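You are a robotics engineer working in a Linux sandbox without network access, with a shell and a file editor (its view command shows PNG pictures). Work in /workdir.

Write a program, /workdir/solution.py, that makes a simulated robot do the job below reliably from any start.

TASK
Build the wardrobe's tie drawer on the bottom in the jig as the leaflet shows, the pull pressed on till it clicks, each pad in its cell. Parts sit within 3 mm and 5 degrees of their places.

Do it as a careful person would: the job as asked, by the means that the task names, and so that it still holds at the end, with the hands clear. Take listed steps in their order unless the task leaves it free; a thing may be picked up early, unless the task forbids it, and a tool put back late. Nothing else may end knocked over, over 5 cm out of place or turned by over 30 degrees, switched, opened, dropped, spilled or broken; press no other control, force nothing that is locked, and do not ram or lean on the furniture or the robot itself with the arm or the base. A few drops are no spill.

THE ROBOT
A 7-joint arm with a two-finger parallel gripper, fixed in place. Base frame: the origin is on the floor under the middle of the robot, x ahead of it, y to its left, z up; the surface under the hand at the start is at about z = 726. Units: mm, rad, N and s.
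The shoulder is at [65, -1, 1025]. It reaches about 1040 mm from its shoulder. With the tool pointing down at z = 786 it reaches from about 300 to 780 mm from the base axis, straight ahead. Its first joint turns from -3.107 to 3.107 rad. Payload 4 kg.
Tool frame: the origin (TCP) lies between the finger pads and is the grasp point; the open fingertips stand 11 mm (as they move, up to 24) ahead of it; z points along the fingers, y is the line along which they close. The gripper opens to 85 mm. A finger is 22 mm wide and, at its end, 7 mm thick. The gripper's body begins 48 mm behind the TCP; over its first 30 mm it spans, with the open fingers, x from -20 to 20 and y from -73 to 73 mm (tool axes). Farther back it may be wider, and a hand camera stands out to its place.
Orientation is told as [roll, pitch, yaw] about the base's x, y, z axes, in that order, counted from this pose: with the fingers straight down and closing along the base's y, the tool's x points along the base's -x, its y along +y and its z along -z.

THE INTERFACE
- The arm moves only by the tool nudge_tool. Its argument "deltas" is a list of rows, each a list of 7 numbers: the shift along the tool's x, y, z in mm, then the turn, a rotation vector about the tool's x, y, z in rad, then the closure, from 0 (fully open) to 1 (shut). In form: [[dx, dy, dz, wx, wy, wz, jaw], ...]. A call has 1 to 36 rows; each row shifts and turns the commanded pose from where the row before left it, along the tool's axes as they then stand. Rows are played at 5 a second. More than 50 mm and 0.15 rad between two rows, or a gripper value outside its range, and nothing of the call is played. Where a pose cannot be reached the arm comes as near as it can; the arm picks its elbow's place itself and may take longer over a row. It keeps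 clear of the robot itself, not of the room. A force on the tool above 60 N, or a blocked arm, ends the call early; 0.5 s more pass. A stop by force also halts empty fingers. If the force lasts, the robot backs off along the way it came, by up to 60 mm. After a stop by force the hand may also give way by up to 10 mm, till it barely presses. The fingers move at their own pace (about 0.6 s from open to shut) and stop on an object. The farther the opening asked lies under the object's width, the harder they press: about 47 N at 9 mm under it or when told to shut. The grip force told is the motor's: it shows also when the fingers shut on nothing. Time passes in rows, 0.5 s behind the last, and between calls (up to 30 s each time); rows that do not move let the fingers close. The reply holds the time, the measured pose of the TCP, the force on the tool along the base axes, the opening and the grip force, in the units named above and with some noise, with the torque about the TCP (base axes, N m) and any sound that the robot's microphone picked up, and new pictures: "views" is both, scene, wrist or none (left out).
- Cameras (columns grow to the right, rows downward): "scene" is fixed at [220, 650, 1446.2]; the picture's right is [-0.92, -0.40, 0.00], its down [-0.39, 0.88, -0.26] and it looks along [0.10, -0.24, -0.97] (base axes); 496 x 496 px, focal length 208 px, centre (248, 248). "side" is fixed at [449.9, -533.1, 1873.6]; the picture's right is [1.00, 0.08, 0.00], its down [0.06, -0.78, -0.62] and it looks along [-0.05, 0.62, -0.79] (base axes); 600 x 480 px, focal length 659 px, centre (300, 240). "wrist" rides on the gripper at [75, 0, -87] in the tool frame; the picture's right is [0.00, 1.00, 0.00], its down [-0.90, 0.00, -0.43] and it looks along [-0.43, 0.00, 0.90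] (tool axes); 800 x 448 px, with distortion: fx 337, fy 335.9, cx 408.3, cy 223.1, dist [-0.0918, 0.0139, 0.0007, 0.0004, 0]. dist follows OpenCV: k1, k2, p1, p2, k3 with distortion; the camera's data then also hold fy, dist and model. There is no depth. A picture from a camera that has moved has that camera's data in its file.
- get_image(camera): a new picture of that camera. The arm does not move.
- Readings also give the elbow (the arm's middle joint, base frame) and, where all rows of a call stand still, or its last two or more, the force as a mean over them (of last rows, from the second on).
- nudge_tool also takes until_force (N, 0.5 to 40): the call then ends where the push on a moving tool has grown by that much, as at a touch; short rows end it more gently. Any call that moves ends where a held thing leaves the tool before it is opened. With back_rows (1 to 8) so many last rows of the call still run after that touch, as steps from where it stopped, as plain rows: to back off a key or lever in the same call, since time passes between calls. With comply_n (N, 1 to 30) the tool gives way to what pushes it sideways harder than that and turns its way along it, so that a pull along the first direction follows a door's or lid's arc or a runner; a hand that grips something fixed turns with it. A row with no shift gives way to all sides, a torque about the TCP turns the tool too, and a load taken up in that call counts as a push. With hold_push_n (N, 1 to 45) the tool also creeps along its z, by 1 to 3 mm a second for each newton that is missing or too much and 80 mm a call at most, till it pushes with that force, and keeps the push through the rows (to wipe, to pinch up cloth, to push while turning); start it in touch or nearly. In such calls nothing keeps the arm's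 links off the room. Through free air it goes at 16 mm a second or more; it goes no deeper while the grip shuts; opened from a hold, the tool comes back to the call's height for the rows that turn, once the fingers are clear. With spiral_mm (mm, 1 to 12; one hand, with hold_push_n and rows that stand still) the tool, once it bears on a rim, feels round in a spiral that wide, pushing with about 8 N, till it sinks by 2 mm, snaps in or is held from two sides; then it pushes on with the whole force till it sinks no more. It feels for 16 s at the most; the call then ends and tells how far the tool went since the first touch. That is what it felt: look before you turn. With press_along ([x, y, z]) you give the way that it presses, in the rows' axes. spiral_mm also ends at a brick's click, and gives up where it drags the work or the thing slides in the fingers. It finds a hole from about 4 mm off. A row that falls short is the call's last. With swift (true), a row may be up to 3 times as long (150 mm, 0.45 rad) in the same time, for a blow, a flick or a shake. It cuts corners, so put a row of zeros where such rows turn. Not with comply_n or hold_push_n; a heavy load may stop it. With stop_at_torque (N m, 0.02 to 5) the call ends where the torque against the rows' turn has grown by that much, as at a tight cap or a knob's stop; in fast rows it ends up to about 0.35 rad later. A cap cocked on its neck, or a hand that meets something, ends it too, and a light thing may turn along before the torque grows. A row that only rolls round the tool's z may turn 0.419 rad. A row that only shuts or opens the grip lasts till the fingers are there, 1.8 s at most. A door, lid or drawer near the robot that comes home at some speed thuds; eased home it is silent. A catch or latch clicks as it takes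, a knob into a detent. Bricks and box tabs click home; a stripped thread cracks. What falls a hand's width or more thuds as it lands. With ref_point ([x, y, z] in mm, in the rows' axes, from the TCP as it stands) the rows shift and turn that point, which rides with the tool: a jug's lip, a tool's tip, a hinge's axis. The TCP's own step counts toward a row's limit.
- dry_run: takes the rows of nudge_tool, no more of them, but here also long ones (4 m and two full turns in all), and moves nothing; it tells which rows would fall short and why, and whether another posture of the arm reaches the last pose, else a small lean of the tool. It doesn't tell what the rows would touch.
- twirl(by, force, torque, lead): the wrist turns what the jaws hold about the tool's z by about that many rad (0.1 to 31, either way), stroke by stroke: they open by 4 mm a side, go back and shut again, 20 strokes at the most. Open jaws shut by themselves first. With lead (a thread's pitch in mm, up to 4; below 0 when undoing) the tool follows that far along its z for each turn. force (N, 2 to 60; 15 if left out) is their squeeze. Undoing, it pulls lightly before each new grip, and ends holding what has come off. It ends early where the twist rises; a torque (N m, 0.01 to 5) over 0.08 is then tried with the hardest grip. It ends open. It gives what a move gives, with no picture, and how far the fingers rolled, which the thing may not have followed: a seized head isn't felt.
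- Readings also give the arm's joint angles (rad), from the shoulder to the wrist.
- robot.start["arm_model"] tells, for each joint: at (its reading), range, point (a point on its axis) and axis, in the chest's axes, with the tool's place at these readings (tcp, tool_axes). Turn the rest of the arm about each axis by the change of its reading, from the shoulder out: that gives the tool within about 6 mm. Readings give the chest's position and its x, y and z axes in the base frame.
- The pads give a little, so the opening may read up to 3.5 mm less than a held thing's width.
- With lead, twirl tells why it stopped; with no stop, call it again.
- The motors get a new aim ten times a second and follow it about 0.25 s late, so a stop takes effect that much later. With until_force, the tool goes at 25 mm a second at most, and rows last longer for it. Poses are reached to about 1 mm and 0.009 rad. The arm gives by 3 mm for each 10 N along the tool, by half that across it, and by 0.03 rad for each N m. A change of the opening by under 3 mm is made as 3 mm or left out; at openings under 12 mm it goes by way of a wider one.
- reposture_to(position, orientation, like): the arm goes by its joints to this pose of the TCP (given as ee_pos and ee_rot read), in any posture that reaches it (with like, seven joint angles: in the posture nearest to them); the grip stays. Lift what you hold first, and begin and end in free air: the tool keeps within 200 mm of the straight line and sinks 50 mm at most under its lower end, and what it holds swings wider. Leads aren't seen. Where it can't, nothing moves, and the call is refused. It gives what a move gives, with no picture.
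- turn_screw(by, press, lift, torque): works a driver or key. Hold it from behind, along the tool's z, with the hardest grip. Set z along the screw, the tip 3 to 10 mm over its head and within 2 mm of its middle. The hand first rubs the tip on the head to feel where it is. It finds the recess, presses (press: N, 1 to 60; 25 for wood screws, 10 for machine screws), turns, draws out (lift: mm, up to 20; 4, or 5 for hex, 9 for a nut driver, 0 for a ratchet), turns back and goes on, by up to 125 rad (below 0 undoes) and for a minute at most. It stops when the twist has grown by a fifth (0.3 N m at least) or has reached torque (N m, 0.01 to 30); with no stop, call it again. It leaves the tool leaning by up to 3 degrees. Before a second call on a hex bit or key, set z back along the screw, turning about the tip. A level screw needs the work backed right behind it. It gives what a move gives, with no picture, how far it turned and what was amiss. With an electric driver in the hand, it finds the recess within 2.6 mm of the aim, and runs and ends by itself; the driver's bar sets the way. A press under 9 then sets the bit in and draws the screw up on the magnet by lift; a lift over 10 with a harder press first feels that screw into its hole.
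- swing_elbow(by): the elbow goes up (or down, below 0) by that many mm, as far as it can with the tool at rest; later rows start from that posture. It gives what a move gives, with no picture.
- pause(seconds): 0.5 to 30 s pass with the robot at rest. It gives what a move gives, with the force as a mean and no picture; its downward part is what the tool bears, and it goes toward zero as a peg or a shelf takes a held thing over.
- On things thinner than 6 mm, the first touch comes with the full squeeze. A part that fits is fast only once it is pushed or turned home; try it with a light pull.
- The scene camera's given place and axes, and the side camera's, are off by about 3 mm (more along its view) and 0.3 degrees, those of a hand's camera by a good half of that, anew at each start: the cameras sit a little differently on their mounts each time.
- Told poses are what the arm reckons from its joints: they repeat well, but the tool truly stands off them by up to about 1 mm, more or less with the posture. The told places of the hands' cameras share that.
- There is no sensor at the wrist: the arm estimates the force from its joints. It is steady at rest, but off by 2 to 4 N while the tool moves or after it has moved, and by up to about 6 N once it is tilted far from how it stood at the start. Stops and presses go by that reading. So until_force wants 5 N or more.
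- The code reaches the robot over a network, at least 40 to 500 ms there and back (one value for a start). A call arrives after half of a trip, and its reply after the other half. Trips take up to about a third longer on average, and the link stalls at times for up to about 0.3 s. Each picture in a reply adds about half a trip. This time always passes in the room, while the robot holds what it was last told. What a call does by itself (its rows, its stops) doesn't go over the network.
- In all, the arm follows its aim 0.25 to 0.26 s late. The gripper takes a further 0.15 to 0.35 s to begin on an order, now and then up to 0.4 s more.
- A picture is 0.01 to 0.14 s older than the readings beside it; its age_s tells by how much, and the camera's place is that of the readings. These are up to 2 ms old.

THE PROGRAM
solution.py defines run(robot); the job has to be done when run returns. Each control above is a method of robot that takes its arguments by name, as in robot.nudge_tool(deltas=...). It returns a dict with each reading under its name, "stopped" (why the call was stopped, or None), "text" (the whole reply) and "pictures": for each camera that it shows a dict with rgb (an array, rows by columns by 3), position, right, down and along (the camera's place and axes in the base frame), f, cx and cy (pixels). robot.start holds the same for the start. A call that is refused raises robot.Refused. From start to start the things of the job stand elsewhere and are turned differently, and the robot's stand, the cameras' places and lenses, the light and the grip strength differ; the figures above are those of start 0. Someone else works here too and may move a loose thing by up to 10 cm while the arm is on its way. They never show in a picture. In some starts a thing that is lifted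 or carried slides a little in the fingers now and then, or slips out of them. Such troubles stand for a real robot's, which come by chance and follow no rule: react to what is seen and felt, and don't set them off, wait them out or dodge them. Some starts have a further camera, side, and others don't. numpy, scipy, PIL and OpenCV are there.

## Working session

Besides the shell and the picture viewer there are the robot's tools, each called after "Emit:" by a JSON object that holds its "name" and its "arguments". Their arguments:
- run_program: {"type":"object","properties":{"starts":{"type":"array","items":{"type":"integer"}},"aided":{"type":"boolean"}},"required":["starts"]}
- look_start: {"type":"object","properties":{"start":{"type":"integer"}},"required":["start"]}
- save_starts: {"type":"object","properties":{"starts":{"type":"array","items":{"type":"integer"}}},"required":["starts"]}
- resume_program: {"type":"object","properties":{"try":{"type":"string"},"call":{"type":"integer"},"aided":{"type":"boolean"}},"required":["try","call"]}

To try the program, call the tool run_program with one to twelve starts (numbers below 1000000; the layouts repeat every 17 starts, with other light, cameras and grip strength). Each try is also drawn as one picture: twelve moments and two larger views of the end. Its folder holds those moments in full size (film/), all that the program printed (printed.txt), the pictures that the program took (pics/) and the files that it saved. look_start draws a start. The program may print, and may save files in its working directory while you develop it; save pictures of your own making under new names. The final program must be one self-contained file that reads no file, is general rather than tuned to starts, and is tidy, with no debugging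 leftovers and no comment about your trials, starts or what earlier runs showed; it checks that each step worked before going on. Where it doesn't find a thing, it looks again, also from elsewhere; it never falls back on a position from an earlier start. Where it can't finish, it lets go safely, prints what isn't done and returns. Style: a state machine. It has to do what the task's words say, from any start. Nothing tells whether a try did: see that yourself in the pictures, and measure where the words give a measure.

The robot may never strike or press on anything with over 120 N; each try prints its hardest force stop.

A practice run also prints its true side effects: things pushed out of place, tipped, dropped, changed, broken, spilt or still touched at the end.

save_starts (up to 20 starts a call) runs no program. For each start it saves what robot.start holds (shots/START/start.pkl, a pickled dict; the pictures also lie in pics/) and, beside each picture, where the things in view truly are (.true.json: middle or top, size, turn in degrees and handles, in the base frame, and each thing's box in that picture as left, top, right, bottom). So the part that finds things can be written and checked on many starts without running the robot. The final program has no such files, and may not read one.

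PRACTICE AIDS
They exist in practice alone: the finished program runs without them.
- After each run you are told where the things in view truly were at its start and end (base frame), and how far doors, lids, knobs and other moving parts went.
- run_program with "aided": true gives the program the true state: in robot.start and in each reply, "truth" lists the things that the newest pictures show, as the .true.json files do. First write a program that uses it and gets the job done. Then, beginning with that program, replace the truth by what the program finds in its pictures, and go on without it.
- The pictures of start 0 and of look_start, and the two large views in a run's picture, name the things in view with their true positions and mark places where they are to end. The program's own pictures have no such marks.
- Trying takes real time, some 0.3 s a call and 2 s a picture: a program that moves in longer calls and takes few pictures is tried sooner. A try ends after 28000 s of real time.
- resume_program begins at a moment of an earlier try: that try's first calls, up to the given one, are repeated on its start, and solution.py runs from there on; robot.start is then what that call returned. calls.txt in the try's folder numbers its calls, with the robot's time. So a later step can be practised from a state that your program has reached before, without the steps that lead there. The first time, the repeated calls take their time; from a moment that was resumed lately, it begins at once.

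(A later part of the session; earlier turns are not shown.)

Emit:
{"name": "run_program", "arguments": {"starts": [80,81,82,83,84,85,86,87,88,89], "aided": true}}

```text
start 80: the program ran to its end; ended at 730 s after 469 calls; force stops 0; side effects: none; picture: runs/022_start80/film.png
truly, at the start (base frame, mm): drawer side middle [415.0, 260.0, 755.0], turned -90.0 degrees; drawer side middle [415.0, 310.0, 755.0], turned 90.0 degrees; beech drawer back middle [510.0, 447.0, 744.0], turned 5.0 degrees; walnut drawer front middle [415.0, 410.0, 765.0], turned -180.0 degrees; long divider middle [415.0, -140.0, 753.0], turned 0.0 degrees; long divider middle [415.0, -170.0, 753.0], turned 0.0 degrees; short divider middle [415.0, -200.0, 753.0], turned 0.0 degrees; short divider middle [415.0, -230.0, 753.0], turned 0.0 degrees; short divider middle [415.0, -260.0, 753.0], turned 0.0 degrees; watch cushion middle [274.0, -235.0, 737.0], turned -100.0 degrees; watch cushion middle [405.0, -350.0, 737.0], turned -83.0 degrees; watch cushion middle [507.0, -383.0, 737.0], turned 11.0 degrees; ring pad middle [681.0, -219.0, 735.0], turned -110.0 degrees; ring pad middle [584.0, 71.0, 735.0], turned -31.0 degrees; edge pull middle [563.0, 266.0, 725.0], turned 126.0 degrees; green wax tin middle [430.0, -510.0, 732.0], turned -90.0 degrees
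truly, at the end (base frame, mm): drawer side middle [415.0, 175.0, 761.0], turned -90.0 degrees; drawer side middle [415.0, -65.0, 761.0], turned 90.0 degrees; beech drawer back middle [512.0, 55.0, 765.0], turned 90.0 degrees; walnut drawer front middle [319.0, 56.0, 771.0], turned -90.0 degrees; long divider middle [384.0, 55.0, 759.0], turned 90.0 degrees; long divider middle [446.0, 55.0, 759.0], turned 90.0 degrees; short divider middle [415.0, 114.0, 759.0], turned 0.0 degrees; short divider middle [415.0, 55.0, 759.0], turned 0.0 degrees; short divider middle [415.0, -3.0, 759.0], turned 0.0 degrees; watch cushion middle [274.0, -235.0, 737.0], turned -100.0 degrees; watch cushion middle [405.0, -350.0, 737.0], turned -83.0 degrees; watch cushion middle [355.0, 145.0, 758.0], turned 90.0 degrees; ring pad middle [681.0, -219.0, 735.0], turned -110.0 degrees; ring pad middle [584.0, 71.0, 735.0], turned -31.0 degrees; edge pull middle [310.0, 56.0, 796.0], turned -90.0 degrees; drawer bottom middle [415.0, 55.0, 736.0], turned -90.0 degrees
near long divider: the hand was stopped on its way (forced: the held thing left the tool)
left watch cushion: it is not seen in its place
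left watch cushion: it is not seen in its place
left watch cushion: it is not seen in its place
left watch cushion: it is not seen in its place
left watch cushion: it is not seen in its place
left watch cushion: it is not seen in its place
left watch cushion: it is not seen in its place
left watch cushion: it is not seen in its place
left watch cushion: it is not seen in its place
left watch cushion: it is not seen in its place
Not done: left watch cushion, middle watch cushion, right watch cushion, near ring pad, far ring pad

start 81: the program ran to its end; ended at 852 s after 456 calls; force stops 0; side effects: none; picture: runs/022_start81/film.png
truly, at the start (base frame, mm): drawer side middle [465.0, 210.0, 755.0], turned -90.0 degrees; drawer side middle [465.0, 260.0, 755.0], turned 90.0 degrees; beech drawer back middle [465.0, 310.0, 759.0], turned -180.0 degrees; walnut drawer front middle [465.0, 360.0, 765.0], turned -180.0 degrees; long divider middle [465.0, -190.0, 753.0], turned 0.0 degrees; long divider middle [465.0, -220.0, 753.0], turned 0.0 degrees; short divider middle [465.0, -250.0, 753.0], turned 0.0 degrees; short divider middle [465.0, -280.0, 753.0], turned 0.0 degrees; short divider middle [465.0, -310.0, 753.0], turned 0.0 degrees; watch cushion middle [518.0, -487.0, 737.0], turned -9.0 degrees; watch cushion middle [635.0, -293.0, 737.0], turned 91.0 degrees; watch cushion middle [355.0, -382.0, 737.0], turned -137.0 degrees; ring pad middle [754.0, -271.0, 735.0], turned 17.0 degrees; ring pad middle [655.0, -180.0, 735.0], turned -109.0 degrees; edge pull middle [645.0, 41.0, 725.0], turned -98.0 degrees; drawer bottom middle [465.0, 5.0, 736.0], turned -90.0 degrees
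truly, at the end (base frame, mm): drawer side middle [466.0, 125.0, 761.0], turned -90.0 degrees; drawer side middle [465.0, -115.0, 761.0], turned 90.0 degrees; beech drawer back middle [561.0, 5.0, 765.0], turned 90.0 degrees; walnut drawer front middle [369.0, 5.0, 771.0], turned -90.0 degrees; long divider middle [434.0, 5.0, 759.0], turned 90.0 degrees; long divider middle [496.0, 5.0, 759.0], turned 90.0 degrees; short divider middle [465.0, 63.0, 759.0], turned 0.0 degrees; short divider middle [466.0, 5.0, 759.0], turned 0.0 degrees; short divider middle [465.0, -54.0, 759.0], turned 0.0 degrees; watch cushion middle [404.0, -24.0, 758.0], turned 0.0 degrees; watch cushion middle [403.0, 92.0, 758.0], turned 91.0 degrees; watch cushion middle [403.0, 35.0, 758.0], turned 90.0 degrees; ring pad middle [528.0, -82.0, 756.0], turned -90.0 degrees; ring pad middle [465.0, -82.0, 756.0], turned -90.0 degrees; edge pull middle [360.0, 5.0, 796.0], turned -90.0 degrees; drawer bottom middle [465.0, 5.0, 736.0], turned -90.0 degrees
left watch cushion: the hand was stopped on its way (forced: the held thing left the tool)
middle watch cushion: the hand was stopped on its way (forced: the held thing left the tool)
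far ring pad: the hand was stopped on its way (forced: the held thing left the tool)
The drawer is built.

start 82: the program ran to its end; ended at 606 s after 381 calls; force stops 0; side effects: none; picture: runs/022_start82/film.png
truly, at the start (base frame, mm): drawer side middle [286.0, 513.0, 755.0], turned -45.0 degrees; drawer side middle [251.0, 548.0, 755.0], turned 135.0 degrees; beech drawer back middle [216.0, 583.0, 759.0], turned -135.0 degrees; walnut drawer front middle [180.0, 619.0, 765.0], turned -135.0 degrees; long divider middle [569.0, 230.0, 753.0], turned 45.0 degrees; long divider middle [590.0, 209.0, 753.0], turned 45.0 degrees; short divider middle [612.0, 187.0, 753.0], turned 45.0 degrees; short divider middle [633.0, 166.0, 753.0], turned 45.0 degrees; short divider middle [654.0, 145.0, 753.0], turned 45.0 degrees; watch cushion middle [761.0, 144.0, 737.0], turned 1.0 degrees; watch cushion middle [610.0, -5.0, 737.0], turned 84.0 degrees; watch cushion middle [821.0, 370.0, 737.0], turned 173.0 degrees; ring pad middle [779.0, 22.0, 735.0], turned -75.0 degrees; ring pad middle [596.0, 443.0, 735.0], turned 90.0 degrees; edge pull middle [372.0, 643.0, 725.0], turned -13.0 degrees
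truly, at the end (base frame, mm): drawer side middle [346.0, 452.0, 761.0], turned -45.0 degrees; drawer side middle [516.0, 283.0, 761.0], turned 135.0 degrees; beech drawer back middle [500.0, 435.0, 765.0], turned 135.0 degrees; walnut drawer front middle [363.0, 299.0, 771.0], turned -45.0 degrees; long divider middle [409.0, 345.0, 759.0], turned -45.0 degrees; long divider middle [453.0, 389.0, 759.0], turned -45.0 degrees; short divider middle [390.0, 408.0, 759.0], turned 45.0 degrees; short divider middle [431.0, 367.0, 759.0], turned 45.0 degrees; short divider middle [473.0, 326.0, 759.0], turned 45.0 degrees; watch cushion middle [326.0, 386.0, 758.0], turned 46.0 degrees; watch cushion middle [367.0, 344.0, 758.0], turned 135.0 degrees; watch cushion middle [881.0, 359.0, 737.0], turned 169.0 degrees; ring pad middle [779.0, 22.0, 735.0], turned -75.0 degrees; ring pad middle [596.0, 443.0, 735.0], turned 90.0 degrees; edge pull middle [357.0, 293.0, 796.0], turned -45.0 degrees; drawer bottom middle [431.0, 367.0, 736.0], turned -45.0 degrees
left watch cushion: the fingers did not get it
right watch cushion: it cannot be reached
right watch cushion: it cannot be reached
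right watch cushion: it cannot be reached
right watch cushion: it cannot be reached
right watch cushion: it cannot be reached
Not done: right watch cushion, near ring pad, far ring pad

start 83: the program ran to its end; ended at 763 s after 477 calls; force stops 0; side effects: none; picture: runs/022_start83/film.png
truly, at the start (base frame, mm): drawer side middle [180.0, 619.0, 755.0], turned -45.0 degrees; drawer side middle [145.0, 654.0, 755.0], turned 135.0 degrees; beech drawer back middle [110.0, 689.0, 759.0], turned -135.0 degrees; walnut drawer front middle [74.0, 725.0, 765.0], turned -135.0 degrees; long divider middle [463.0, 336.0, 753.0], turned 45.0 degrees; long divider middle [484.0, 315.0, 753.0], turned 45.0 degrees; short divider middle [506.0, 293.0, 753.0], turned 45.0 degrees; short divider middle [527.0, 272.0, 753.0], turned 45.0 degrees; short divider middle [548.0, 251.0, 753.0], turned 45.0 degrees; watch cushion middle [423.0, 170.0, 737.0], turned -9.0 degrees; watch cushion middle [680.0, 314.0, 737.0], turned -154.0 degrees; watch cushion middle [735.0, 507.0, 737.0], turned 43.0 degrees; ring pad middle [672.0, 205.0, 735.0], turned -78.0 degrees; ring pad middle [565.0, 477.0, 735.0], turned -67.0 degrees; edge pull middle [374.0, 677.0, 725.0], turned -47.0 degrees; shelf pin pack middle [658.0, 0.0, 733.0], turned 41.0 degrees
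truly, at the end (base frame, mm): drawer side middle [240.0, 559.0, 761.0], turned -45.0 degrees; drawer side middle [410.0, 389.0, 761.0], turned 135.0 degrees; beech drawer back middle [393.0, 542.0, 765.0], turned 135.0 degrees; walnut drawer front middle [257.0, 406.0, 771.0], turned -45.0 degrees; long divider middle [303.0, 452.0, 759.0], turned 135.0 degrees; long divider middle [347.0, 496.0, 759.0], turned 135.0 degrees; short divider middle [284.0, 515.0, 759.0], turned 45.0 degrees; short divider middle [325.0, 474.0, 759.0], turned 45.0 degrees; short divider middle [366.0, 433.0, 759.0], turned 45.0 degrees; watch cushion middle [302.0, 409.0, 758.0], turned 45.0 degrees; watch cushion middle [261.0, 450.0, 758.0], turned -135.0 degrees; watch cushion middle [218.0, 493.0, 758.0], turned 45.0 degrees; ring pad middle [387.0, 412.0, 756.0], turned -44.0 degrees; ring pad middle [431.0, 456.0, 756.0], turned -46.0 degrees; edge pull middle [251.0, 400.0, 796.0], turned -45.0 degrees; drawer bottom middle [325.0, 474.0, 736.0], turned -45.0 degrees
pull: the hand was stopped on its way (forced: the held thing left the tool)
middle watch cushion: the hand was stopped on its way (forced: the held thing left the tool)
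right watch cushion: the hand was stopped on its way (forced: the held thing left the tool)
near ring pad: the hand was stopped on its way (forced: the held thing left the tool)
The drawer is built.

start 84: the program ran to its end; ended at 717 s after 406 calls; force stops 1, the hardest at 60 N; side effects: none; picture: runs/022_start84/film.png
truly, at the start (base frame, mm): drawer side middle [180.0, 619.0, 755.0], turned -45.0 degrees; drawer side middle [145.0, 654.0, 755.0], turned 135.0 degrees; beech drawer back middle [5.0, 786.0, 744.0], turned 72.0 degrees; walnut drawer front middle [74.0, 725.0, 765.0], turned -135.0 degrees; long divider middle [463.0, 336.0, 753.0], turned 45.0 degrees; long divider middle [484.0, 315.0, 753.0], turned 45.0 degrees; short divider middle [506.0, 293.0, 753.0], turned 45.0 degrees; short divider middle [527.0, 272.0, 753.0], turned 45.0 degrees; short divider middle [548.0, 251.0, 753.0], turned 45.0 degrees; watch cushion middle [685.0, 308.0, 737.0], turned -60.0 degrees; watch cushion middle [643.0, 221.0, 737.0], turned 124.0 degrees; watch cushion middle [643.0, 420.0, 737.0], turned -136.0 degrees; ring pad middle [576.0, 160.0, 735.0], turned -138.0 degrees; ring pad middle [313.0, 248.0, 735.0], turned 155.0 degrees; edge pull middle [393.0, 675.0, 725.0], turned -21.0 degrees; drawer bottom middle [325.0, 474.0, 736.0], turned -45.0 degrees
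truly, at the end (base frame, mm): drawer side middle [241.0, 559.0, 761.0], turned -45.0 degrees; drawer side middle [410.0, 389.0, 761.0], turned 135.0 degrees; beech drawer back middle [394.0, 542.0, 765.0], turned 135.0 degrees; walnut drawer front middle [258.0, 406.0, 771.0], turned -45.0 degrees; long divider middle [304.0, 452.0, 759.0], turned 135.0 degrees; long divider middle [348.0, 496.0, 759.0], turned 135.0 degrees; short divider middle [284.0, 515.0, 759.0], turned 45.0 degrees; short divider middle [326.0, 474.0, 759.0], turned 45.0 degrees; short divider middle [367.0, 432.0, 759.0], turned 45.0 degrees; watch cushion middle [685.0, 308.0, 737.0], turned -60.0 degrees; watch cushion middle [643.0, 221.0, 737.0], turned 124.0 degrees; watch cushion middle [643.0, 420.0, 737.0], turned -136.0 degrees; ring pad middle [576.0, 160.0, 735.0], turned -138.0 degrees; ring pad middle [313.0, 248.0, 735.0], turned 155.0 degrees; edge pull middle [399.0, 724.0, 725.0], turned -45.0 degrees; drawer bottom middle [325.0, 474.0, 736.0], turned -45.0 degrees
pull: the hand was stopped on its way (forced: the held thing left the tool)
pull: the hand was stopped on its way (stopped in row 14: the force on the tool passed its limit at 60 N (the readings are from after the stop); the commanded pose is now the measured one)
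pull: it slipped out of the fingers
pull: the hand was stopped on its way (stopped in row 4: the arm was blocked (arm near the robot's body); the commanded pose is now the measured one)
pull: it does not stand anywhere
Not done: pull, left watch cushion, middle watch cushion, right watch cushion, near ring pad, far ring pad

start 85: the program ran to its end; ended at 728 s after 372 calls; force stops 0; side effects: none; picture: runs/022_start85/film.png
truly, at the start (base frame, mm): drawer side middle [145.0, 583.0, 755.0], turned -45.0 degrees; drawer side middle [110.0, 619.0, 755.0], turned 135.0 degrees; beech drawer back middle [260.0, 679.0, 744.0], turned 147.0 degrees; walnut drawer front middle [39.0, 689.0, 765.0], turned -135.0 degrees; long divider middle [428.0, 301.0, 753.0], turned 45.0 degrees; long divider middle [449.0, 279.0, 753.0], turned 45.0 degrees; short divider middle [470.0, 258.0, 753.0], turned 45.0 degrees; short divider middle [491.0, 237.0, 753.0], turned 45.0 degrees; short divider middle [513.0, 216.0, 753.0], turned 45.0 degrees; watch cushion middle [507.0, 12.0, 737.0], turned -122.0 degrees; watch cushion middle [525.0, 105.0, 737.0], turned -6.0 degrees; watch cushion middle [714.0, 248.0, 737.0], turned -123.0 degrees; ring pad middle [726.0, 412.0, 735.0], turned 148.0 degrees; ring pad middle [403.0, 559.0, 735.0], turned 112.0 degrees; edge pull middle [528.0, 388.0, 725.0], turned -153.0 degrees; drawer bottom middle [290.0, 438.0, 736.0], turned -45.0 degrees
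truly, at the end (base frame, mm): 
pull: the hand was stopped on its way (forced: the held thing left the tool)
pull: it does not stand anywhere
pull: it does not stand anywhere
Not done: pull, left watch cushion, middle watch cushion, right watch cushion, near ring pad, far ring pad

start 86: the program ran to its end; ended at 728 s after 417 calls; force stops 0; side effects: none; picture: runs/022_start86/film.png
truly, at the start (base frame, mm): drawer side middle [415.0, 160.0, 755.0], turned -90.0 degrees; drawer side middle [415.0, 210.0, 755.0], turned 90.0 degrees; beech drawer back middle [415.0, 260.0, 759.0], turned -180.0 degrees; walnut drawer front middle [415.0, 310.0, 765.0], turned -180.0 degrees; long divider middle [415.0, -240.0, 753.0], turned 0.0 degrees; long divider middle [415.0, -270.0, 753.0], turned 0.0 degrees; short divider middle [415.0, -300.0, 753.0], turned 0.0 degrees; short divider middle [415.0, -330.0, 753.0], turned 0.0 degrees; short divider middle [415.0, -360.0, 753.0], turned 0.0 degrees; watch cushion middle [279.0, -360.0, 737.0], turned -9.0 degrees; watch cushion middle [293.0, -495.0, 737.0], turned -47.0 degrees; watch cushion middle [396.0, -504.0, 737.0], turned 36.0 degrees; ring pad middle [523.0, -426.0, 735.0], turned 90.0 degrees; ring pad middle [577.0, -296.0, 735.0], turned 88.0 degrees; edge pull middle [584.0, -45.0, 725.0], turned -95.0 degrees; drawer bottom middle [415.0, -45.0, 736.0], turned -90.0 degrees
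truly, at the end (base frame, mm): drawer side middle [416.0, 75.0, 761.0], turned -90.0 degrees; drawer side middle [415.0, -165.0, 761.0], turned 90.0 degrees; beech drawer back middle [512.0, -45.0, 765.0], turned 90.0 degrees; walnut drawer front middle [319.0, -44.0, 771.0], turned -90.0 degrees; long divider middle [385.0, -45.0, 759.0], turned -90.0 degrees; long divider middle [447.0, -45.0, 759.0], turned -90.0 degrees; short divider middle [416.0, 14.0, 759.0], turned 0.0 degrees; short divider middle [416.0, -44.0, 759.0], turned 0.0 degrees; short divider middle [416.0, -103.0, 759.0], turned 0.0 degrees; watch cushion middle [279.0, -360.0, 737.0], turned -9.0 degrees; watch cushion middle [293.0, -495.0, 737.0], turned -47.0 degrees; watch cushion middle [354.0, 42.0, 758.0], turned 180.0 degrees; ring pad middle [523.0, -426.0, 735.0], turned 90.0 degrees; ring pad middle [577.0, -296.0, 735.0], turned 88.0 degrees; edge pull middle [310.0, -44.0, 796.0], turned -90.0 degrees; drawer bottom middle [415.0, -45.0, 736.0], turned -90.0 degrees
left watch cushion: the fingers did not get it
left watch cushion: the hand was stopped on its way (forced: the held thing left the tool)
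left watch cushion: it is not seen in its place
left watch cushion: it is not seen in its place
left watch cushion: it is not seen in its place
left watch cushion: it is not seen in its place
left watch cushion: it is not seen in its place
Not done: left watch cushion, middle watch cushion, right watch cushion, near ring pad, far ring pad

start 87: the program ran to its end; ended at 1131 s after 619 calls; force stops 0; side effects: none; picture: runs/022_start87/film.png
truly, at the start (base frame, mm): drawer side middle [251.0, 548.0, 755.0], turned -45.0 degrees; drawer side middle [216.0, 583.0, 755.0], turned 135.0 degrees; beech drawer back middle [180.0, 619.0, 759.0], turned -135.0 degrees; walnut drawer front middle [145.0, 654.0, 765.0], turned -135.0 degrees; long divider middle [534.0, 265.0, 753.0], turned 45.0 degrees; long divider middle [555.0, 244.0, 753.0], turned 45.0 degrees; short divider middle [576.0, 223.0, 753.0], turned 45.0 degrees; short divider middle [598.0, 202.0, 753.0], turned 45.0 degrees; short divider middle [619.0, 180.0, 753.0], turned 45.0 degrees; watch cushion middle [645.0, -21.0, 737.0], turned 92.0 degrees; watch cushion middle [764.0, 279.0, 737.0], turned 61.0 degrees; watch cushion middle [633.0, 87.0, 737.0], turned -53.0 degrees; ring pad middle [756.0, 160.0, 735.0], turned 81.0 degrees; ring pad middle [676.0, 358.0, 735.0], turned 50.0 degrees; edge pull middle [307.0, 697.0, 725.0], turned -63.0 degrees; drawer bottom middle [396.0, 403.0, 736.0], turned -45.0 degrees
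truly, at the end (base frame, mm): drawer side middle [311.0, 489.0, 762.0], turned -45.0 degrees; drawer side middle [480.0, 319.0, 762.0], turned 135.0 degrees; beech drawer back middle [464.0, 471.0, 765.0], turned 135.0 degrees; walnut drawer front middle [327.0, 336.0, 771.0], turned -45.0 degrees; long divider middle [374.0, 382.0, 759.0], turned 135.0 degrees; long divider middle [418.0, 426.0, 759.0], turned 135.0 degrees; short divider middle [355.0, 445.0, 759.0], turned 45.0 degrees; short divider middle [396.0, 404.0, 759.0], turned 45.0 degrees; short divider middle [437.0, 362.0, 759.0], turned 45.0 degrees; watch cushion middle [415.0, 304.0, 789.0], turned -164.0 degrees; watch cushion middle [290.0, 421.0, 758.0], turned 45.0 degrees; watch cushion middle [332.0, 381.0, 758.0], turned 45.0 degrees; ring pad middle [756.0, 160.0, 735.0], turned 81.0 degrees; ring pad middle [676.0, 358.0, 735.0], turned 50.0 degrees; edge pull middle [321.0, 330.0, 796.0], turned -45.0 degrees; drawer bottom middle [396.0, 403.0, 736.0], turned -45.0 degrees
right side: the hand was stopped on its way (forced: the held thing left the tool)
near long divider: the fingers met something
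left short divider: the hand was stopped on its way (stopped in row 3: the held thing left the tool; the commanded pose is now the measured one)
pull: the hand was stopped on its way (forced: the held thing left the tool)
pull: the hand was stopped on its way (stopped in row 5: the held thing left the tool; the commanded pose is now the measured one)
middle watch cushion: the hand was stopped on its way (forced: the held thing left the tool)
right watch cushion: the hand was stopped on its way (forced: the held thing left the tool)
right watch cushion: it slipped out of the fingers
right watch cushion: it slipped out of the fingers
right watch cushion: it slipped out of the fingers
right watch cushion: it slipped out of the fingers
right watch cushion: it slipped out of the fingers
right watch cushion: it slipped out of the fingers
Not done: right watch cushion, near ring pad, far ring pad

start 88: the program ran to its end; ended at 1012 s after 528 calls; force stops 0; side effects: none; picture: runs/022_start88/film.png
truly, at the start (base frame, mm): drawer side middle [465.0, 260.0, 755.0], turned -90.0 degrees; drawer side middle [465.0, 310.0, 755.0], turned 90.0 degrees; beech drawer back middle [469.0, 478.0, 744.0], turned -18.0 degrees; walnut drawer front middle [465.0, 410.0, 765.0], turned -180.0 degrees; long divider middle [465.0, -140.0, 753.0], turned 0.0 degrees; long divider middle [465.0, -170.0, 753.0], turned 0.0 degrees; short divider middle [465.0, -200.0, 753.0], turned 0.0 degrees; short divider middle [465.0, -230.0, 753.0], turned 0.0 degrees; short divider middle [465.0, -260.0, 753.0], turned 0.0 degrees; watch cushion middle [758.0, -252.0, 737.0], turned -102.0 degrees; watch cushion middle [605.0, -347.0, 737.0], turned 84.0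 degrees; watch cushion middle [373.0, -400.0, 737.0], turned 72.0 degrees; ring pad middle [628.0, -436.0, 735.0], turned -60.0 degrees; ring pad middle [647.0, -207.0, 735.0], turned -169.0 degrees; edge pull middle [647.0, -98.0, 725.0], turned -68.0 degrees; drawer bottom middle [465.0, 55.0, 736.0], turned -90.0 degrees
truly, at the end (base frame, mm): drawer side middle [466.0, 175.0, 761.0], turned -90.0 degrees; drawer side middle [465.0, -65.0, 761.0], turned 90.0 degrees; beech drawer back middle [561.0, 56.0, 765.0], turned 90.0 degrees; walnut drawer front middle [369.0, 55.0, 771.0], turned -90.0 degrees; long divider middle [434.0, 56.0, 759.0], turned 90.0 degrees; long divider middle [496.0, 56.0, 759.0], turned 90.0 degrees; short divider middle [466.0, 114.0, 759.0], turned 0.0 degrees; short divider middle [466.0, 56.0, 759.0], turned 0.0 degrees; short divider middle [465.0, -3.0, 759.0], turned 0.0 degrees; watch cushion middle [407.0, 145.0, 758.0], turned 0.0 degrees; watch cushion middle [460.0, -134.0, 743.0], turned -90.0 degrees; watch cushion middle [373.0, -400.0, 737.0], turned 72.0 degrees; ring pad middle [628.0, -436.0, 735.0], turned -60.0 degrees; ring pad middle [647.0, -207.0, 735.0], turned -169.0 degrees; edge pull middle [360.0, 55.0, 796.0], turned -90.0 degrees; drawer bottom middle [465.0, 55.0, 736.0], turned -90.0 degrees
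right side: the hand was stopped on its way (stopped in row 7: the held thing left the tool; the commanded pose is now the measured one)
middle watch cushion: the hand was stopped on its way (forced: the held thing left the tool)
middle watch cushion: it slipped out of the fingers
middle watch cushion: it slipped out of the fingers
middle watch cushion: it slipped out of the fingers
middle watch cushion: it slipped out of the fingers
middle watch cushion: it slipped out of the fingers
middle watch cushion: it slipped out of the fingers
middle watch cushion: it slipped out of the fingers
Not done: middle watch cushion, right watch cushion, near ring pad, far ring pad

start 89: the program ran to its end; ended at 873 s after 414 calls; force stops 0; side effects: none; picture: runs/022_start89/film.png
truly, at the start (base frame, mm): drawer side middle [216.0, 513.0, 755.0], turned -45.0 degrees; drawer side middle [180.0, 548.0, 755.0], turned 135.0 degrees; beech drawer back middle [145.0, 583.0, 759.0], turned -135.0 degrees; walnut drawer front middle [110.0, 619.0, 765.0], turned -135.0 degrees; long divider middle [499.0, 230.0, 753.0], turned 45.0 degrees; long divider middle [520.0, 209.0, 753.0], turned 45.0 degrees; short divider middle [541.0, 187.0, 753.0], turned 45.0 degrees; short divider middle [562.0, 166.0, 753.0], turned 45.0 degrees; short divider middle [583.0, 145.0, 753.0], turned 45.0 degrees; watch cushion middle [617.0, -55.0, 737.0], turned 106.0 degrees; watch cushion middle [458.0, 66.0, 737.0], turned 115.0 degrees; watch cushion middle [539.0, -6.0, 737.0], turned 165.0 degrees; ring pad middle [707.0, 121.0, 735.0], turned -145.0 degrees; ring pad middle [717.0, 303.0, 735.0], turned -130.0 degrees; edge pull middle [464.0, 507.0,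 725.0], turned 81.0 degrees; drawer bottom middle [361.0, 368.0, 736.0], turned -45.0 degrees
truly, at the end (base frame, mm): 
right side: the hand was stopped on its way (forced: the held thing left the tool)
near long divider: the fingers met something
pull: the hand was stopped on its way (forced: the held thing left the tool)
pull: it does not stand anywhere
pull: it slipped out of the fingers
pull: it does not stand anywhere
Not done: pull, left watch cushion, middle watch cushion, right watch cushion, near ring pad, far ring pad
```

```bash
cd /workdir; for s in 80 86; do echo == $s; sed -n '/## search left watch/,$p' runs/022_start$s/notes.txt | grep -vE '^  (t=|view)' | cut -c1-130 | head -34; done; echo == 82; sed -n '/## search right watch/,$p' runs/022_start82/notes.txt | grep -vE '^  (t=|view)' | cut -c1-130 | head -30
```

```text
== 80
## search left watch cushion
measure (-0.05 0.06 -0.00 | -0.00 0.00 -1.43) [1. 1.]
## approach left watch cushion
grips [8.8, 9.2, 13.4, 14.5, 17.2] (437.89 90.48 13.00 | -0.00 0.00 11.19)
measure (0.83 0.44 -0.02 | -0.00 -0.00 -0.09) [1. 1.]
## grasp left watch cushion
held (0.68 -0.00 0.27 | 0.00 -0.40 -0.00)
## lay_pad left watch cushion
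fall 33.1 (-0.11 -0.35 34.48 | 0.29 0.17 0.06)
## inspect left watch cushion
HOME left watch cushion (-5.37 -4.17 -7.55 | -0.00 0.00 0.06) [0.84 0.23]
SITS [ 2.4  -2.16 -0.  ] -2.4
## nudge_pad left watch cushion
## inspect left watch cushion
HOME left watch cushion (-5.20 -2.72 -14.06 | -0.00 -0.00 0.52) [0.84 0.77]
TROUBLE it is not seen in its place
## recover left watch cushion
## find_fallen left watch cushion
FALLEN [-88. -62.   0.]
located (-78.85 -61.75 9.99 | 98.97 101.94 38.18) [0.67 0.58]
candidate 0.63 (-102.56 -60.59 34.33 | -36.91 -32.46 86.67)
HOME left watch cushion (0.01 0.47 -8.76 | 0.00 -0.00 0.06) [0.94 0.5 ]
## inspect left watch cushion
HOME left watch cushion (-4.93 -2.84 -12.91 | -0.00 -0.00 -0.24) [0.81 0.59]
SITS [ 1.79 -2.23  0.  ] 0.7
## nudge_pad left watch cushion
## inspect left watch cushion
HOME left watch cushion (-4.75 -2.49 -14.30 | -0.00 -0.00 0.31) [0.84 0.95]
TROUBLE it is not seen in its place
## recover left watch cushion
## find_fallen left watch cushion
FALLEN [-88. -62.   0.]
located (-72.42 -60.81 36.55 | 47.75 47.10 80.01) [0.48 0.74]
candidate 0.61 (-72.42 -60.81 36.55 | 47.75 47.10 80.01)
== 86
## search left watch cushion
measure (0.10 0.02 -0.02 | -0.00 -0.00 0.02) [1. 1.]
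## approach left watch cushion
grips [8.2, 10.6, 10.7, 16.6, 19.0] (459.38 -18.53 12.98 | -0.00 -0.00 35.16)
measure (0.05 -0.18 0.02 | 0.00 0.00 0.27) [1. 1.]
## grasp left watch cushion
TROUBLE the fingers did not get it
## recover left watch cushion
## approach left watch cushion
grips [8.2, 10.6, 10.8, 16.6, 18.9] (459.52 -18.64 13.00 | 0.00 0.00 35.43)
measure (0.00 0.00 0.00 | 0.00 0.00 0.00) [0. 0.]
## search left watch cushion
measure (-0.06 -0.11 -0.02 | -0.00 -0.00 -0.10) [1. 1.]
## approach left watch cushion
grips [10.3, 11.0, 18.7, 19.4, 23.7] (410.78 -68.43 12.98 | -0.00 -0.00 38.82)
measure (0.05 0.16 -0.06 | -0.00 0.00 -0.04) [1. 1.]
## grasp left watch cushion
held (-0.00 -1.55 -0.39 | 0.11 0.11 0.00)
## lay_pad left watch cushion
FORCED left watch cushion 6 26
TROUBLE the hand was stopped on its way (forced: the held thing left the tool)
## recover left watch cushion
DROP (274.11 -65.88 118.82 | -0.16 0.19 78.25)
## find_fallen left watch cushion
FALLEN [274. -66.   0.]
located (450.43 -121.81 11.08 | -0.50 -0.39 42.64) [1. 1.]
located (314.85 -136.25 11.89 | -0.11 0.79 170.69) [1. 1.]
located (354.47 4.34 15.62 | 4.85 10.76 61.74) [0.93 0.99]
candidate 1.0 (450.43 -121.81 11.08 | -0.50 -0.39 42.64)
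candidate 1.0 (314.85 -136.25 11.89 | -0.11 0.79 170.69)
candidate 0.96 (354.47 4.34 15.62 | 4.85 10.76 61.74)
HOME left watch cushion (0.00 0.00 0.00 | 0.00 0.00 0.00) [0. 0.]
HOME middle watch cushion (0.00 0.00 0.00 | 0.00 0.00 0.00) [0. 0.]
HOME right watch cushion (0.00 0.00 0.00 | 0.00 0.00 0.00) [0. 0.]
== 82
## search right watch cushion
measure (0.48 0.41 -0.00 | -0.00 -0.00 -0.74) [1. 1.]
## approach right watch cushion
grips [] (323.64 311.55 13.00 | -0.00 -0.00 34.33)
## draw_nearer right watch cushion
TROUBLE it cannot be reached
## recover right watch cushion
## approach right watch cushion
grips [] (323.64 311.55 13.00 | -0.00 -0.00 34.33)
## draw_nearer right watch cushion
TROUBLE it cannot be reached
## recover right watch cushion
## approach right watch cushion
grips [] (323.64 311.55 13.00 | -0.00 -0.00 34.33)
## draw_nearer right watch cushion
TROUBLE it cannot be reached
## recover right watch cushion
## approach right watch cushion
grips [] (323.64 311.55 13.00 | -0.00 -0.00 34.33)
## draw_nearer right watch cushion
TROUBLE it cannot be reached
## recover right watch cushion
## approach right watch cushion
grips [] (323.64 311.55 13.00 | -0.00 -0.00 34.33)
## draw_nearer right watch cushion
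TROUBLE it cannot be reached
## recover right watch cushion
## finish right watch cushion
```

```bash
cd /workdir && for s in 82 86; do grep -m1 -B9 'TROUBLE the fingers did not get' runs/022_start$s/notes.txt | cut -c1-170; done; for s in 87 89; do grep -m1 -B6 'TROUBLE the fingers met' runs/022_start$s/notes.txt | cut -c1-190; done; grep -c UNWIND runs/022*/notes.txt | tr '\n' ' '; cat runs/022*/notes.txt | grep -o 'J \[[^]]*\]' | tr -d 'J[]' | awk '{a=$3<0?-$3:$3; h[int(a/0.3)]++} END{for(i=0;i<11;i++) printf "%d ",h[i]}'
```

```text
grips [356.6, 360.0, 378.1, 380.5, 400.6] (273.25 276.87 13.00 | -0.00 -0.00 38.01)
  t=492.7 [271.3 271.4  82.7] yaw -144.1 [ 25.5 -20.8] off [1.  0.  0.4] F [ 2. -0.  0.] M [-0.13  0.23  0.25] op 60.8 0.2 J [0.6 1.2 0.4]  
  view 53
measure (-0.51 0.15 -0.02 | -0.00 0.00 0.16) [1. 1.]
## grasp left watch cushion
  t=494.0 [270.6 271.4  48. ] yaw -144.1 [ 25.5 -20.9] off [ 0.8  0.2 -0.2] F [-0. -0. -2.] M [ 0.03 -0.11 -0.03] op 60.8 0.0 J [0.6 1.2 0.4]  
  t=495.6 [271.  271.2  22. ] yaw -144.1 [ 25.5 -20.8] off [ 1.2  0.1 -0.2] F [ 1.  0. -2.] M [-0.01 -0.02  0.11] op 60.8 0.0 J [0.6 1.3 0.4] {'until_force': 10} 
  t=497.3 [271.4 271.4  22. ] yaw -144.1 [ 25.6 -20.7] off [ 1.7  0.2 -0.2] F [ 0. -0. -2.] M [ 0.06 -0.09  0.19] op 0.0 34.2 J [0.6 1.3 0.4]  
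  t=498.1 [271.4 271.3  22. ] yaw -144.1 [ 25.6 -20.7] off [ 1.6  0.2 -0.2] F [ 0. -0. -2.] M [ 0.06 -0.11  0.2 ] op 0.0 33.7 J [0.6 1.3 0.4]  
TROUBLE the fingers did not get it
grips [8.2, 10.6, 10.7, 16.6, 19.0] (459.38 -18.53 12.98 | -0.00 -0.00 35.16)
  t=501.0 [459.3 -17.   76.6] yaw -144.6 [-0.  -0.2] off [-0.1  1.5  0.1] F [0. 0. 1.] M [ 0.06 -0.13  0.16] op 61.2 0.0 J [-1.   0.9 -0.1]  
  view 55
measure (0.05 -0.18 0.02 | 0.00 0.00 0.27) [1. 1.]
## grasp left watch cushion
  t=502.4 [459.5 -16.7  42.5] yaw -144.6 [-0.  -0.2] off [-0.1  1.9  0. ] F [0. 0. 0.] M [ 0.04 -0.08  0.19] op 61.2 0.0 J [-1.   1.  -0.1]  
  t=504.1 [459.4 -16.5  16.6] yaw -144.6 [-0.  -0.2] off [-0.2  2.1  0.1] F [ 1. -1.  0.] M [0.35 0.07 0.27] op 60.9 0.0 J [-1.   1.  -0.1] {'until_force': 10} 
  t=506.0 [459.4 -16.5  16.9] yaw -144.6 [ 0.  -0.3] off [-0.2  2.1  0.4] F [ 1. -1.  0.] M [0.34 0.05 0.28] op 0.0 35.3 J [-1.   1.  -0.1]  
  t=506.9 [459.4 -16.5  16.9] yaw -144.6 [ 0.  -0.3] off [-0.2  2.1  0.4] F [ 1. -1.  0.] M [0.31 0.08 0.26] op 0.0 35.1 J [-1.   1.  -0.1]  
TROUBLE the fingers did not get it
  t=334.5 [199.5   0.5  90.7] yaw -90.3 [-0.  -0.4] off [ 0.   0.8 -0.6] F [0. 0. 2.] M [ 0.01 -0.01  0.04] op 18.9 0.1 J [0.6 0.8 0.2]  
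  view 38
measure [('(0.05 -0.08 0.01 | 0.00 0.00 -0.13)', array([0.88, 0.99])), ('(2.68 -0.08 -1.20 | -0.00 -0.00 179.87)', array([0.34, 0.98]))]
## grasp near long divider
  t=335.6 [199.9   0.7  61.2] yaw -90.3 [-0.  -0.4] off [ 0.4  1.1 -0.1] F [-1. -2.  1.] M [ 0.25 -0.16 -0.02] op 18.9 0.1 J [0.6 0.8 0.2]  
  t=337.2 [200.2   1.   47.5] yaw -90.3 [-0.  -0.5] off [ 0.7  1.3 16.2] F [ 0. -0.  1.] M [-0.1   0.09 -0.02] op 18.9 0.0 J [0.6 0.8 0.2] {'until_force': 10} stopped in row 4: the force on 
TROUBLE the fingers met something
  t=320.9 [200.8   0.4  92.4] yaw -89.9 [ 0.2 -0.2] off [0.5 0.1 0.7] F [-1.  1.  1.] M [-0.14 -0.1   0.12] op 19.2 0.1 J [0.8 0.7 0.5]  
  view 37
measure [('(-0.39 0.19 -0.70 | 0.00 0.00 0.01)', array([1.  , 0.99])), ('(3.06 0.19 -1.13 | 0.00 -0.00 -179.99)', array([0.41, 1.  ]))]
## grasp near long divider
  t=322.3 [200.7   0.4  61.8] yaw -89.8 [ 0.  -0.2] off [0.6 0.5 0.8] F [-0.  2. -1.] M [-0.3   0.01  0.09] op 19.2 0.1 J [0.8 0.8 0.5]  
  t=324.0 [201.2   0.6  48.3] yaw -89.8 [ 0.  -0.3] off [ 1.2  0.6 17.3] F [-0.  1.  1.] M [-0.18 -0.09  0.03] op 19.2 0.0 J [0.8 0.8 0.5] {'until_force': 10} stopped in row 4: the force on 
TROUBLE the fingers met something
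runs/022_start80/notes.txt:0 runs/022_start81/notes.txt:0 runs/022_start82/notes.txt:0 runs/022_start83/notes.txt:0 runs/022_start84/notes.txt:0 runs/022_start85/notes.txt:0 runs/022_start86/notes.txt:0 runs/022_start87/notes.txt:1 runs/022_start88/notes.txt:1 runs/022_start89/notes.txt:0 2592 1522 327 45 4 6 11 2 0 0 0 
```

```bash
cd /workdir; ls; wc -l src/*; cat mk.sh; cat src/a_base.py
```

```text
an.py
an4.py
an5.py
an6.py
dv.py
ex1.py
ex2.py
ex3.py
ex4.py
ex5.py
ex6.py
ex7.py
geo1.py
geo2.py
lib0.py
m2.py
mk.sh
mkres.py
mock.py
mont.py
pics
runs
sc.py
shots
show.py
solution.py
src
src_012
src_013b
src_017
src_020
src_old
start0
t1.py
t2.py
t3.py
t4.py
t5.py
t6.py
t7.py
t8.py
tmp
vis0.py
   95 src/a_base.py
  180 src/b_vision.py
  202 src/c_jig.py
  420 src/c_parts.py
  219 src/d_arm.py
  576 src/e_job.py
   74 src/e_test.py
   89 src/z_dev.py
 1855 total
#!/bin/bash
cd /workdir; (cat src/{a_base,b_vision,c_jig,c_parts,d_arm,e_job}.py; echo; echo "DEV = dict($1)"; cat src/z_dev.py) > solution.py; python -c "import ast;ast.parse(open('solution.py').read())"
"""Builds the wardrobe's tie drawer in its jig, guided by the wrist camera.

Lengths are in mm. Once the jig is found, all places are told in its frame: the origin is the
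middle of the drawer bottom's top face, x runs to the right and y towards the drawer's back.
"""
from copy import copy
from dataclasses import dataclass
from itertools import permutations, product

import cv2
import numpy as np
from scipy.ndimage import distance_transform_edt, gaussian_filter1d, map_coordinates, maximum_filter1d
from scipy.spatial.transform import Rotation

# ---------------------------------------------------------------- geometry

DEG = np.pi / 180
UP = np.array([0.0, 0.0, 1.0])
FINGERS_DOWN = np.diag([-1.0, 1.0, -1.0])
CAMERA_IN_TOOL = np.array([75.0, 0.0, -87.0])


def wrap(angle, period=2 * np.pi):
    return (angle + period / 2) % period - period / 2


def unit(vector):
    return vector / np.linalg.norm(vector, axis=-1, keepdims=True)


def rotation(vector):
    return Rotation.from_rotvec(np.array(vector, float)).as_matrix()


def spin(angle):
    return rotation(UP * angle)


def heading(angle):
    return np.array([np.cos(angle), np.sin(angle), 0.0])


class Frame:
    """A rigid placement: maps points from its own axes to those that it is told in."""

    def __init__(self, p=(0.0, 0.0, 0.0), R=np.eye(3)):
        self.p, self.R = np.array(p, float), np.array(R, float)

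    @classmethod
    def level(cls, x, y, z, yaw):
        return cls((x, y, z), spin(yaw))

    def __call__(self, points):
        return np.asarray(points, float) @ self.R.T + self.p

    def __matmul__(self, other):
        return Frame(self(other.p), self.R @ other.R)

    @property
    def inverse(self):
        return Frame(-self.R.T @ self.p, self.R.T)

    @property
    def yaw(self):
        return np.arctan2(self.R[1, 0], self.R[0, 0])

    @property
    def tilt(self):
        return np.arccos(np.clip(self.R[2, 2], -1, 1))

    def moved(self, step):
        """Shifted by step[:3] and turned by step[3:6], both in its own axes."""
        return self @ Frame(step[:3], rotation(step[3:6]))


def raised(frame, height):
    return Frame(frame.p + UP * height, frame.R)


def at_height(frame, z):
    return raised(frame, z - frame.p[2])


def tool_frame(p, yaw, lean=(0.0, 0.0)):
    """The hand with its fingers down and its camera on the side opposite to heading(yaw)."""
    return Frame(p, rotation([lean[0], lean[1], 0.0]) @ spin(yaw) @ FINGERS_DOWN)


def yaw_and_lean(R):
    axis = np.cross(-UP, R[:, 2])
    lean = axis * np.arctan2(np.linalg.norm(axis), -R[2, 2]) / max(np.linalg.norm(axis), 1e-12)
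    upright = rotation(-lean) @ R @ FINGERS_DOWN
    return np.arctan2(upright[1, 0], upright[0, 0]), lean[:2]
```

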